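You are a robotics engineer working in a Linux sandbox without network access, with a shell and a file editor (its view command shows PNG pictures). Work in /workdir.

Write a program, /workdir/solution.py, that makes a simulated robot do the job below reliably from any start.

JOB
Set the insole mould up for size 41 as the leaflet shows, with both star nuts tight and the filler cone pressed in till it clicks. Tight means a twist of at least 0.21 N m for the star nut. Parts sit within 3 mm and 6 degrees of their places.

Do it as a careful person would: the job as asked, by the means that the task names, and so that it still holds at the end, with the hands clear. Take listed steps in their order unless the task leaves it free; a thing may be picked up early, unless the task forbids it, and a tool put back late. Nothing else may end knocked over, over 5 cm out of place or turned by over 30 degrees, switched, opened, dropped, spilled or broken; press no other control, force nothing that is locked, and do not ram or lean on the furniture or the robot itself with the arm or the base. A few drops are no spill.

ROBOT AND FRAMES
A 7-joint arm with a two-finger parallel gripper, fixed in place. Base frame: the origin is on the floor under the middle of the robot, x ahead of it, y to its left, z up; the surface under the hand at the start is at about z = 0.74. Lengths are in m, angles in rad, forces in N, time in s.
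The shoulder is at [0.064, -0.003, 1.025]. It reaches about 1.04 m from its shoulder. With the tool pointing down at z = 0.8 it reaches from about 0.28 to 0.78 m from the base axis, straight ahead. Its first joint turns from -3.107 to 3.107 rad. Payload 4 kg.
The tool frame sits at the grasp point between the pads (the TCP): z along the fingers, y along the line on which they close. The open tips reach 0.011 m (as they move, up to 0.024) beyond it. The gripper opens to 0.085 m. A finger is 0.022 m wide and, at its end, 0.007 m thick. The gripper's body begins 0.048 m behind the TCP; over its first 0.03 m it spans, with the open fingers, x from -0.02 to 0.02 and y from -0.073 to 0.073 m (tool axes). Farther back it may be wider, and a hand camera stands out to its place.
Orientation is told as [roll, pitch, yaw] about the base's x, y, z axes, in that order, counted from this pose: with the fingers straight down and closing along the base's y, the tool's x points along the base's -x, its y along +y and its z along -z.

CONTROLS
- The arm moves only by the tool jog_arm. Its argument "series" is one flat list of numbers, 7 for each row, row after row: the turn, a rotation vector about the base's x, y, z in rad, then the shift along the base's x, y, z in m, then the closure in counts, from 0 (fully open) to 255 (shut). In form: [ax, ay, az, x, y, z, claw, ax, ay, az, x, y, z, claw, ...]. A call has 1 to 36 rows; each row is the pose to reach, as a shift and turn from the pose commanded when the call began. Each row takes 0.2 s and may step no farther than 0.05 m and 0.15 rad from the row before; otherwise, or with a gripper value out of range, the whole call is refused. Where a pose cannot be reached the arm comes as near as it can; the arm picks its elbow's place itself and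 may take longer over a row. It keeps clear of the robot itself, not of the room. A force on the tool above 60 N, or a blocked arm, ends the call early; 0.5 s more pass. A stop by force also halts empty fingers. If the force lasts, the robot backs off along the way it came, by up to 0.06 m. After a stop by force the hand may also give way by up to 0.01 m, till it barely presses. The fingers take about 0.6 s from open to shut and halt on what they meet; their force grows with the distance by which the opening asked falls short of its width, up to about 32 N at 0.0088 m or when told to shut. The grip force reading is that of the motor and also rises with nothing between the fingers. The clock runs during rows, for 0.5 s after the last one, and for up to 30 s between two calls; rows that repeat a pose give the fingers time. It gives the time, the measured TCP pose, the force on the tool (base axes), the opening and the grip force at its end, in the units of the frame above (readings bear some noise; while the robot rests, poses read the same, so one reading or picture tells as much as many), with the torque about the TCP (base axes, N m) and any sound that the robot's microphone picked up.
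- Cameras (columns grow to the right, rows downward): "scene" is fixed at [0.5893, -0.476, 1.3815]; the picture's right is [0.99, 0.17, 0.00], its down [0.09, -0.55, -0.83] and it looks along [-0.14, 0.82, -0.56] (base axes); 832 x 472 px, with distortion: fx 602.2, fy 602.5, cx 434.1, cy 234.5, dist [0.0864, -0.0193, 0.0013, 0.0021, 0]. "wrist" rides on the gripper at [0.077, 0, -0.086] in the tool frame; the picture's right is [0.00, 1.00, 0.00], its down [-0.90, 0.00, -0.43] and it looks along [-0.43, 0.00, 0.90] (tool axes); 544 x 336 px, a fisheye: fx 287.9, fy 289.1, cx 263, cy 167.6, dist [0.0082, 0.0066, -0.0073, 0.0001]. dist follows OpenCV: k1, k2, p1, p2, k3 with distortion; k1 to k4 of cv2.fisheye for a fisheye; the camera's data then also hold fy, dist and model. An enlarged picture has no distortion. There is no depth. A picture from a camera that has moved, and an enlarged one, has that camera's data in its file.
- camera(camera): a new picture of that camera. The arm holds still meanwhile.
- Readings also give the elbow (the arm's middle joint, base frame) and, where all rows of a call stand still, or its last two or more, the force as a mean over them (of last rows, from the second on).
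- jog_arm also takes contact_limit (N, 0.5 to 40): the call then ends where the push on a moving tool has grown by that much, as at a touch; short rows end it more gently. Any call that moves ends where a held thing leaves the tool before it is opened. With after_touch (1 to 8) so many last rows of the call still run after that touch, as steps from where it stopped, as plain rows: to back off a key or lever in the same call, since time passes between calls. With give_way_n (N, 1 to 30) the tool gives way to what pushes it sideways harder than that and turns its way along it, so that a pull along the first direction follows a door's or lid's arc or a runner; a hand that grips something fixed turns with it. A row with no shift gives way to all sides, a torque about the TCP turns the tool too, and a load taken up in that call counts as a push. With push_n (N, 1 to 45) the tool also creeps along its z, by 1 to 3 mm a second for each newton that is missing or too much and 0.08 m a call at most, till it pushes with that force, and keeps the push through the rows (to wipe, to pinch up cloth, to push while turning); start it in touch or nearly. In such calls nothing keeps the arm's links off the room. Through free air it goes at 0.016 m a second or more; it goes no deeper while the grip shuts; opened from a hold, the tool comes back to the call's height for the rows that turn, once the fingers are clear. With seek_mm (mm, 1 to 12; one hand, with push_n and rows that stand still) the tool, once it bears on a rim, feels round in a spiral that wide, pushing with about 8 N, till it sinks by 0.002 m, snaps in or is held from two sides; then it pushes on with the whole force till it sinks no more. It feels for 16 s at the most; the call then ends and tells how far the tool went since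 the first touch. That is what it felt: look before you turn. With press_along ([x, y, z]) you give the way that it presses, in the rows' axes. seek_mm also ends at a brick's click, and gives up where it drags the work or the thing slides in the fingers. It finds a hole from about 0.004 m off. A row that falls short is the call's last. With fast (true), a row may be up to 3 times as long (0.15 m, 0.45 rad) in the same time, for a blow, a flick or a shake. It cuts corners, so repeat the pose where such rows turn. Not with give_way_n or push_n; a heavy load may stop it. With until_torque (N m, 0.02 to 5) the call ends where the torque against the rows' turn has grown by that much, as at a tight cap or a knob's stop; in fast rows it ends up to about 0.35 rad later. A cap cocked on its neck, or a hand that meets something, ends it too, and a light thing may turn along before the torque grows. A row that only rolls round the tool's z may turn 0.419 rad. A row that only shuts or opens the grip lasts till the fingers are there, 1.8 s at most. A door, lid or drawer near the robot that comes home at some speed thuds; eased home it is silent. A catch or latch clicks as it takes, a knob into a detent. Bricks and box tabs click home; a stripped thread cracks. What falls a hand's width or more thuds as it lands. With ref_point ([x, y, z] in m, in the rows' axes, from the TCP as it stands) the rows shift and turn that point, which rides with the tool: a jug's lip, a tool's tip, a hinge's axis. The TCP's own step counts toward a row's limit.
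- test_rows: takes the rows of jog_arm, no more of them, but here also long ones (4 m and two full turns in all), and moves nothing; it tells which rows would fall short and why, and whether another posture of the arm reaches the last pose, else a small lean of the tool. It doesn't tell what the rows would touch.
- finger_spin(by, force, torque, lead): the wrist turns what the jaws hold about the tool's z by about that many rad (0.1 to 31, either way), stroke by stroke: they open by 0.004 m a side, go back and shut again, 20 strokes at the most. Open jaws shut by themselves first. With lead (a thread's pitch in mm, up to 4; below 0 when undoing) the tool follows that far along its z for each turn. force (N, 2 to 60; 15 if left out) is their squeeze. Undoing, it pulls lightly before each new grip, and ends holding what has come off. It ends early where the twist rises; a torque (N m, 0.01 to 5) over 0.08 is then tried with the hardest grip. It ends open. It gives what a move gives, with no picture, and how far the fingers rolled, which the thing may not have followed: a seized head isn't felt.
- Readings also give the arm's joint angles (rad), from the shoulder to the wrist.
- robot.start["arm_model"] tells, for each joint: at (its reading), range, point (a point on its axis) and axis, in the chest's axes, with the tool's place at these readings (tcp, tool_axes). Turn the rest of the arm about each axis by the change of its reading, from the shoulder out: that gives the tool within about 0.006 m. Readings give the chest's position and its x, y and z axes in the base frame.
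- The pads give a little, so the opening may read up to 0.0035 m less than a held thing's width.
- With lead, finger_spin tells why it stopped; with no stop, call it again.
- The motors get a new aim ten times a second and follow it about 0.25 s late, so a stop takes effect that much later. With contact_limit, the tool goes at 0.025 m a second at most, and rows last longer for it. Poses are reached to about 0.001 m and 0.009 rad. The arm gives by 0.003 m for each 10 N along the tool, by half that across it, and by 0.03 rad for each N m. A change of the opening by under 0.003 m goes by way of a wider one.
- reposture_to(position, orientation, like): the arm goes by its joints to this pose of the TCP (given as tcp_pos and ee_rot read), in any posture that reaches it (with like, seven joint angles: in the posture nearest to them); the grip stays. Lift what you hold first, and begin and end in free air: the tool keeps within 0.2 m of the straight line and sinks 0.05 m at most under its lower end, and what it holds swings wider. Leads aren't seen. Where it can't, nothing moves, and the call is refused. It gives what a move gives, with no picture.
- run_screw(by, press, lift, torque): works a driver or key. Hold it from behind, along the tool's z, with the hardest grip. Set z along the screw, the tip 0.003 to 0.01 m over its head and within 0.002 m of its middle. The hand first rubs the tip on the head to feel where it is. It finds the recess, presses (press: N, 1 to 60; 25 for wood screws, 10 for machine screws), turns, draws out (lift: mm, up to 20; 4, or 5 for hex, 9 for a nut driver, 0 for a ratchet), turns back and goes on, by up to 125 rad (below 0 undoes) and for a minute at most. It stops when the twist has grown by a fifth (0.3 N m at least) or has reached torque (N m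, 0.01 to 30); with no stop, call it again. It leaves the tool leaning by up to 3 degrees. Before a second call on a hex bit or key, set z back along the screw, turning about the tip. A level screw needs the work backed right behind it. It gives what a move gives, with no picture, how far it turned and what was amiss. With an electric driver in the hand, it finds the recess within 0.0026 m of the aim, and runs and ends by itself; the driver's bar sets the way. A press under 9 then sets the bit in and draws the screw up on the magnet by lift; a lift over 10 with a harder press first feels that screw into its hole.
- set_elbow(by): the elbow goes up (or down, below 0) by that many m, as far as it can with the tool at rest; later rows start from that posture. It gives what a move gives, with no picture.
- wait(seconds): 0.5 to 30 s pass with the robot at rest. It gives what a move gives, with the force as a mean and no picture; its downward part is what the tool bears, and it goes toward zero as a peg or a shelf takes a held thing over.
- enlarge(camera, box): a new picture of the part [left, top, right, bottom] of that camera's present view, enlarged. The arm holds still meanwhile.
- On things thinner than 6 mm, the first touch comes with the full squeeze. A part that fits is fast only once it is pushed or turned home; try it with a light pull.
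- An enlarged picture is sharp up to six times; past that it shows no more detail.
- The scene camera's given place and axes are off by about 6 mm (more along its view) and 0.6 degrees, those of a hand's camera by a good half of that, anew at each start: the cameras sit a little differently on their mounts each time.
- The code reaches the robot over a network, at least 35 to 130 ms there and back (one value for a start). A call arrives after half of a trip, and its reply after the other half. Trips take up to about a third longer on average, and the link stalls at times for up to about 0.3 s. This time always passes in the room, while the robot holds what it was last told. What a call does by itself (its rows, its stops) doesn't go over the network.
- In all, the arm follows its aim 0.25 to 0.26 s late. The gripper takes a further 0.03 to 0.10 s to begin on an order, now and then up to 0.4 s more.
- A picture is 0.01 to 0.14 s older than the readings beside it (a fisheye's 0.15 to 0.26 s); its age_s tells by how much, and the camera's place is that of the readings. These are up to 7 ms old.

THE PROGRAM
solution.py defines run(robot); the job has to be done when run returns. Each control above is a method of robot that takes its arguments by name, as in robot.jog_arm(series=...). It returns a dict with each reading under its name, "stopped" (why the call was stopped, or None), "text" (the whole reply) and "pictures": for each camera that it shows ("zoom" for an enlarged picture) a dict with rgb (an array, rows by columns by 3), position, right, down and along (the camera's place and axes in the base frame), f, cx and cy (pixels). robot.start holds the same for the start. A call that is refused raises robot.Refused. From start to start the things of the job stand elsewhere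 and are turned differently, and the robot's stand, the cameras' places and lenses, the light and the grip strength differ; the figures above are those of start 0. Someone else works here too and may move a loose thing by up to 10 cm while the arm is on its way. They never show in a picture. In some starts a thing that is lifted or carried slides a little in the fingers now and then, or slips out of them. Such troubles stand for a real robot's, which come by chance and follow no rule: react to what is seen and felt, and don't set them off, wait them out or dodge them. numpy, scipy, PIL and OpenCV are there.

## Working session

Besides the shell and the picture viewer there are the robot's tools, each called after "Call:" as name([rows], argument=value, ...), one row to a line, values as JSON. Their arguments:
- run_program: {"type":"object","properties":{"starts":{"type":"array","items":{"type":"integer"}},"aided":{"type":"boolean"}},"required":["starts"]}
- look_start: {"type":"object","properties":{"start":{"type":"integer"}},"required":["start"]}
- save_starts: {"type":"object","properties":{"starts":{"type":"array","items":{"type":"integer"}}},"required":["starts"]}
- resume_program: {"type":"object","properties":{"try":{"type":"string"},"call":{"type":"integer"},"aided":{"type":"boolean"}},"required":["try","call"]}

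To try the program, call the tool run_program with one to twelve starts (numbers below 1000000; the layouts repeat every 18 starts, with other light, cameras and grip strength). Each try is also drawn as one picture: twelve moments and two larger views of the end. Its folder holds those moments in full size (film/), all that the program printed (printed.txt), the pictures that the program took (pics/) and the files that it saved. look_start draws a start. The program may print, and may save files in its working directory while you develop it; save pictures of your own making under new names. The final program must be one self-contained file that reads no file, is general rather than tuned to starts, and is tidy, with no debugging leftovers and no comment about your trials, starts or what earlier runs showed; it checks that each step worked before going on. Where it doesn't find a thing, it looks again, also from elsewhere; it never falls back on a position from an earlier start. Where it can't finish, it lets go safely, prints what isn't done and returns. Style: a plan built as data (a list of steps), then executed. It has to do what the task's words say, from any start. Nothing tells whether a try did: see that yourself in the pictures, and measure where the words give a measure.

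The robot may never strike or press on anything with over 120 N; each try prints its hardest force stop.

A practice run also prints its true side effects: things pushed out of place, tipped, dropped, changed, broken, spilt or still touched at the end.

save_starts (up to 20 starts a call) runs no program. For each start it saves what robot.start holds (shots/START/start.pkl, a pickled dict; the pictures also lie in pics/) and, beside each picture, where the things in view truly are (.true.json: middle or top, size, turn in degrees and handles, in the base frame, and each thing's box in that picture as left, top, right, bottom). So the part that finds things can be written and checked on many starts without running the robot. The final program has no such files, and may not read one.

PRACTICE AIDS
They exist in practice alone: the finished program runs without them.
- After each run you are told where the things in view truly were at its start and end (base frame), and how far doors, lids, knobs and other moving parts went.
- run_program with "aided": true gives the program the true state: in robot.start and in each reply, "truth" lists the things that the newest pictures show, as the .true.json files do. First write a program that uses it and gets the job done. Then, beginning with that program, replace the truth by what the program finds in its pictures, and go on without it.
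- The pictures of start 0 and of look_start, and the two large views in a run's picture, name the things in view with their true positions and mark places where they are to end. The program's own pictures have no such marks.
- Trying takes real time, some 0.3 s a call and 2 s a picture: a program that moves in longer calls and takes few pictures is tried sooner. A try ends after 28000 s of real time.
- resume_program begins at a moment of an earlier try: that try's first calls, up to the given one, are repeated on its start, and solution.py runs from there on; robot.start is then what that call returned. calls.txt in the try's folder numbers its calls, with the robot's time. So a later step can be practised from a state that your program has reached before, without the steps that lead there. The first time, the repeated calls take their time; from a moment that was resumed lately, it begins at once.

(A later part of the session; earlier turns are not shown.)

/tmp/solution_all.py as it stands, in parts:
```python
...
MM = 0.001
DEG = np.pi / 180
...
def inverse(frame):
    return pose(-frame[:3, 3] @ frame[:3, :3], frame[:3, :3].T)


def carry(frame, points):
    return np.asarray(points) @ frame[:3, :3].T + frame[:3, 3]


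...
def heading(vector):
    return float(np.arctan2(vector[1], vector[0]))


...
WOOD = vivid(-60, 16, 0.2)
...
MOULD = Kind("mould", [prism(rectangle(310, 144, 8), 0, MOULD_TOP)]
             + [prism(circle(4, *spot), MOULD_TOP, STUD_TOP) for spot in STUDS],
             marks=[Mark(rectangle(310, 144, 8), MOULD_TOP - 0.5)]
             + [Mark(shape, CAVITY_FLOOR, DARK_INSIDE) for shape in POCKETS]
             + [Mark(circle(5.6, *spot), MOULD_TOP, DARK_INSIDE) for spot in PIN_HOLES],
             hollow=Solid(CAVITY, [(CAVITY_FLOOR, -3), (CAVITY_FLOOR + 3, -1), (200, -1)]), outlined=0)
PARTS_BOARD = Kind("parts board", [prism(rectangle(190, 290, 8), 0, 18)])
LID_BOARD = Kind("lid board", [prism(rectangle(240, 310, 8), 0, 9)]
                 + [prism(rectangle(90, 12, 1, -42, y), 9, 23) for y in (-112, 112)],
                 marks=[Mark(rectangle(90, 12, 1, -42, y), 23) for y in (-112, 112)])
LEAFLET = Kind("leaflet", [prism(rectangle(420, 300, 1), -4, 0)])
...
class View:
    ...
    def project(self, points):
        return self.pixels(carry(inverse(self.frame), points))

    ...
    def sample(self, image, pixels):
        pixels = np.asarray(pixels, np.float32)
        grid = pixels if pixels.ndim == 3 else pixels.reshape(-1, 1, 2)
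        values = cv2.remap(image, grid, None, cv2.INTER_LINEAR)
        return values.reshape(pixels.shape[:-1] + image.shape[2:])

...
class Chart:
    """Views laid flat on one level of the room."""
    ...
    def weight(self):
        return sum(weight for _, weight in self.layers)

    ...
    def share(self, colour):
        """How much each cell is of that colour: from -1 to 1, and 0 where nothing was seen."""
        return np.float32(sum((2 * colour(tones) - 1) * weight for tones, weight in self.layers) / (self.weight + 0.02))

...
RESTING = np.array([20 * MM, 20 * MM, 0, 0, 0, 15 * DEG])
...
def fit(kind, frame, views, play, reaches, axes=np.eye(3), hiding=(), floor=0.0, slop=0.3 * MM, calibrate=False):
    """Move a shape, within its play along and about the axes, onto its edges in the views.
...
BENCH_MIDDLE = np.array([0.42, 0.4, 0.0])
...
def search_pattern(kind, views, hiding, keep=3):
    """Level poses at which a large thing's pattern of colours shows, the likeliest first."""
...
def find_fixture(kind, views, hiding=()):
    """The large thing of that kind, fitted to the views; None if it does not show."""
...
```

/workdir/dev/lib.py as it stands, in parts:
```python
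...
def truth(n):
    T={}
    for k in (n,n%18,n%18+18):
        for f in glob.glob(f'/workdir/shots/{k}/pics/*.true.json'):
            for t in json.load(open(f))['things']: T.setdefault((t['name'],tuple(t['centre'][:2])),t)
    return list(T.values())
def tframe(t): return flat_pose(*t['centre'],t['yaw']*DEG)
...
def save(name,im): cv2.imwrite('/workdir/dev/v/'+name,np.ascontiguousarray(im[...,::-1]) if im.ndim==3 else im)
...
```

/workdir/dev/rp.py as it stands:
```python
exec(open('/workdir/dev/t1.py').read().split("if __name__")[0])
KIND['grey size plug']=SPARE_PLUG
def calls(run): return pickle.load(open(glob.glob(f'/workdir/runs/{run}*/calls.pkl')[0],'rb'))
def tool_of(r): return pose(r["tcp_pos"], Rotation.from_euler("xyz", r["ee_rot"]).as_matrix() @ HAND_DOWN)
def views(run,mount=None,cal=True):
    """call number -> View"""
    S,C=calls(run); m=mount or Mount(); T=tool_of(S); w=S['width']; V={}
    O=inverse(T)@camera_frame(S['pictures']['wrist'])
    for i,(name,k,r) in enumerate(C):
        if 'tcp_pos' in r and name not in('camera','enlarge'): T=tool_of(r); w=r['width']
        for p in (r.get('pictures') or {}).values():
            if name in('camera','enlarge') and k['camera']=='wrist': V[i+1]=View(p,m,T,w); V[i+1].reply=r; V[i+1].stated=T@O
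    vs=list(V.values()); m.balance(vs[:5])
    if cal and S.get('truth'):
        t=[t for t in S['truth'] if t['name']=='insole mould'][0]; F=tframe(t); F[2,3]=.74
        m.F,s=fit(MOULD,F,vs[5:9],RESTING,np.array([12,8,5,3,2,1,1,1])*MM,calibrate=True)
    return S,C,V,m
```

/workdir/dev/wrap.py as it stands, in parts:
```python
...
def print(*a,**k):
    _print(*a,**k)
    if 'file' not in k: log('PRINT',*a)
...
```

View /workdir/dev/v/a.png

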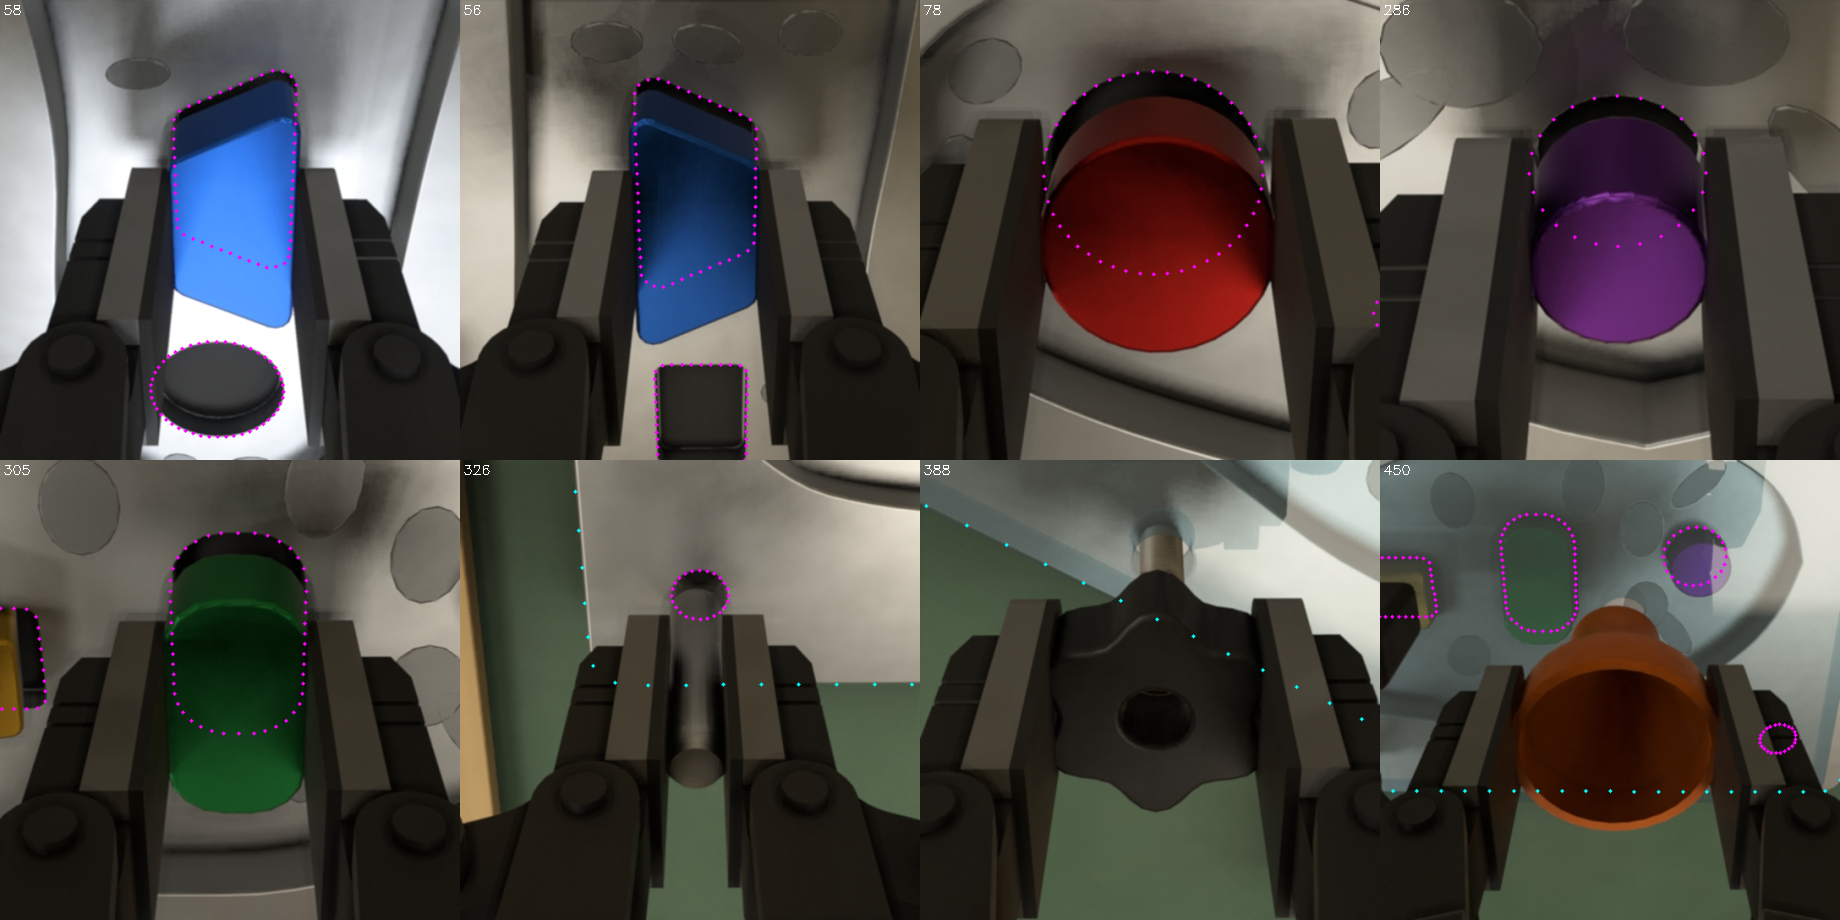

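```bash
cd /workdir && cat > dev/w9.py <<'E'
exec(open('/workdir/dev/rp.py').read())
S,C,V,m=views('018_start38',cal=False); vs=list(V.values())[:5]
found=[]
for K in (LEAFLET,MOULD): found.append(find_fixture(K,vs,found))
for t in S['truth']:
    if 'board' in t['name']: print(t['name'],t['centre'],t['yaw'])
for K in (PARTS_BOARD,LID_BOARD):
    for F in search_pattern(K,vs,found,4):
        G,s=fit(K,F,vs,RESTING,np.array([14,10,6,4])*MM,hiding=found,slop=1.2*MM); print(K.name,F[:2,3],heading(F[:,0])/DEG,'->',G[:2,3],heading(G[:,0])/DEG,s)
ch=Chart(vs,BENCH_MIDDLE+Z*.755,.74,.0025,found)
rgb=sum(v.sample(np.float32(v.rgb),v.project(ch.points))*w[...,None] for v,(t,w) in zip(vs,ch.layers))/(ch.weight[...,None]+1e-3)
g=lambda a: np.uint8(np.dstack([(a+1)*127]*3))
save('a.png',np.hstack([np.uint8(rgb),g(ch.share(WOOD)),g(ch.share(not_green))]))
print(m.grey)
for p in ((.58,.2),(.6,.25),(.15,.65)):
    i,j=np.unravel_index(np.linalg.norm(ch.points[...,:2]-p,axis=2).argmin(),ch.weight.shape); print(p,[(t[i,j],round(float(w[i,j]),2)) for t,w in ch.layers if w[i,j]>0])
E
python3 dev/w9.py; python3 - <<'E'
exec(open('/workdir/dev/rp.py').read())
for n in range(18):
    T=truth(n); b=[t for t in T if t['name']=='mould parts board']
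    if not b: print(n,'no board'); continue
    B=tframe(b[0]); print(n,[(t['name'][:6],*np.round(carry(inverse(B),t['centre'])[:2]*1e3).astype(int).tolist(),t['tilt']) for t in T if 'pin' in t['name'] or 'plug' in t['name']])
E
```

```text
mould parts board [0.639, 0.271, 0.749] -45.0
parts board [0.64 0.27] 135.0 -> [0.64 0.27] 134.7946126883711 0.4891973695173812
parts board [0.2  0.67] 135.0 -> [0.2  0.67] 134.45210860621427 0.5845919143905915
parts board [0.13 0.67] 45.0 -> [0.13 0.67] 44.17062716283715 0.5031673405540764
parts board [0.35 0.62] 48.0 -> [0.35 0.62] 47.14576580529621 0.2192694983970074
lid board [0.19 0.7 ] 135.0 -> [0.19 0.7 ] 134.52744857333215 0.3148262045818874
lid board [0.66 0.26] 135.0 -> [0.66 0.26] 134.2528419425381 0.3194500548759763
lid board [0.38 0.09] 45.0 -> [0.38 0.09] 44.75382483047052 0.2998010914481512
lid board [0.38 0.04] 135.0 -> [0.37 0.04] 134.57870089478413 0.21154164410104187
[-0.   -0.01  4.86]
(0.58, 0.2) [(array([ 0.15, -0.25,  0.16], dtype=float32), 1.0), (array([ 0.18, -0.3 ,  0.06], dtype=float32), 1.0), (array([ 0.18, -0.31,  0.29], dtype=float32), 0.64)]
(0.6, 0.25) [(array([ 0.16, -0.28,  0.33], dtype=float32), 1.0), (array([ 0.13, -0.29,  0.41], dtype=float32), 0.7)]
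(0.15, 0.65) [(array([-0.04, -0.1 ,  0.18], dtype=float32), 1.0), (array([-0.04, -0.12,  0.14], dtype=float32), 0.95)]
0 no board
1 [('gold s', 61, -105, 0), ('guide ', -50, 100, 0), ('guide ', 49, 100, 0), ('grey s', 1, -105, 0)]
2 no board
3 [('gold s', 60, -105, 0), ('guide ', -50, 100, 0), ('guide ', 50, 100, 0), ('grey s', -1, -105, 0)]
4 [('gold s', 60, -105, 0), ('guide ', -50, 100, 0), ('guide ', 50, 100, 0), ('grey s', -1, -105, 0)]
5 [('gold s', 59, -105, 0), ('guide ', -50, 101, 0), ('guide ', 49, 100, 0), ('grey s', 0, -105, 0)]
6 [('gold s', 60, -105, 0), ('guide ', -50, 100, 0), ('guide ', 50, 100, 0), ('grey s', 0, -105, 0)]
7 [('gold s', 59, -106, 0), ('guide ', -49, 100, 0), ('guide ', 51, 100, 0), ('grey s', -1, -105, 0), ('guide ', -50, 100, 0)]
8 no board
9 [('gold s', 60, -105, 0), ('guide ', -50, 99, 0), ('guide ', 49, 99, 0), ('grey s', 0, -105, 0)]
10 [('gold s', 59, -105, 0), ('guide ', -50, 101, 0), ('guide ', 50, 100, 0), ('grey s', -1, -105, 0)]
11 [('gold s', 60, -105, 0), ('guide ', -50, 100, 0), ('guide ', 50, 100, 0), ('grey s', 0, -105, 0)]
12 [('gold s', 60, -104, 0), ('guide ', -51, 100, 0), ('guide ', 49, 100, 0), ('grey s', 1, -105, 0)]
13 [('gold s', 61, -105, 0), ('guide ', -50, 100, 0), ('guide ', 50, 100, 0), ('grey s', 1, -105, 0)]
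14 [('gold s', 60, -105, 0), ('guide ', -50, 100, 0), ('guide ', 50, 100, 0), ('grey s', -1, -105, 0)]
15 [('gold s', 59, -105, 0), ('guide ', -50, 101, 0), ('guide ', 49, 100, 0), ('grey s', 0, -105, 0)]
16 [('gold s', 60, -105, 0), ('guide ', -50, 100, 0), ('guide ', 50, 100, 0), ('grey s', -1, -105, 0)]
17 [('gold s', 60, -105, 0), ('guide ', -51, 99, 0), ('guide ', 49, 100, 0), ('grey s', 1, -105, 0)]
```

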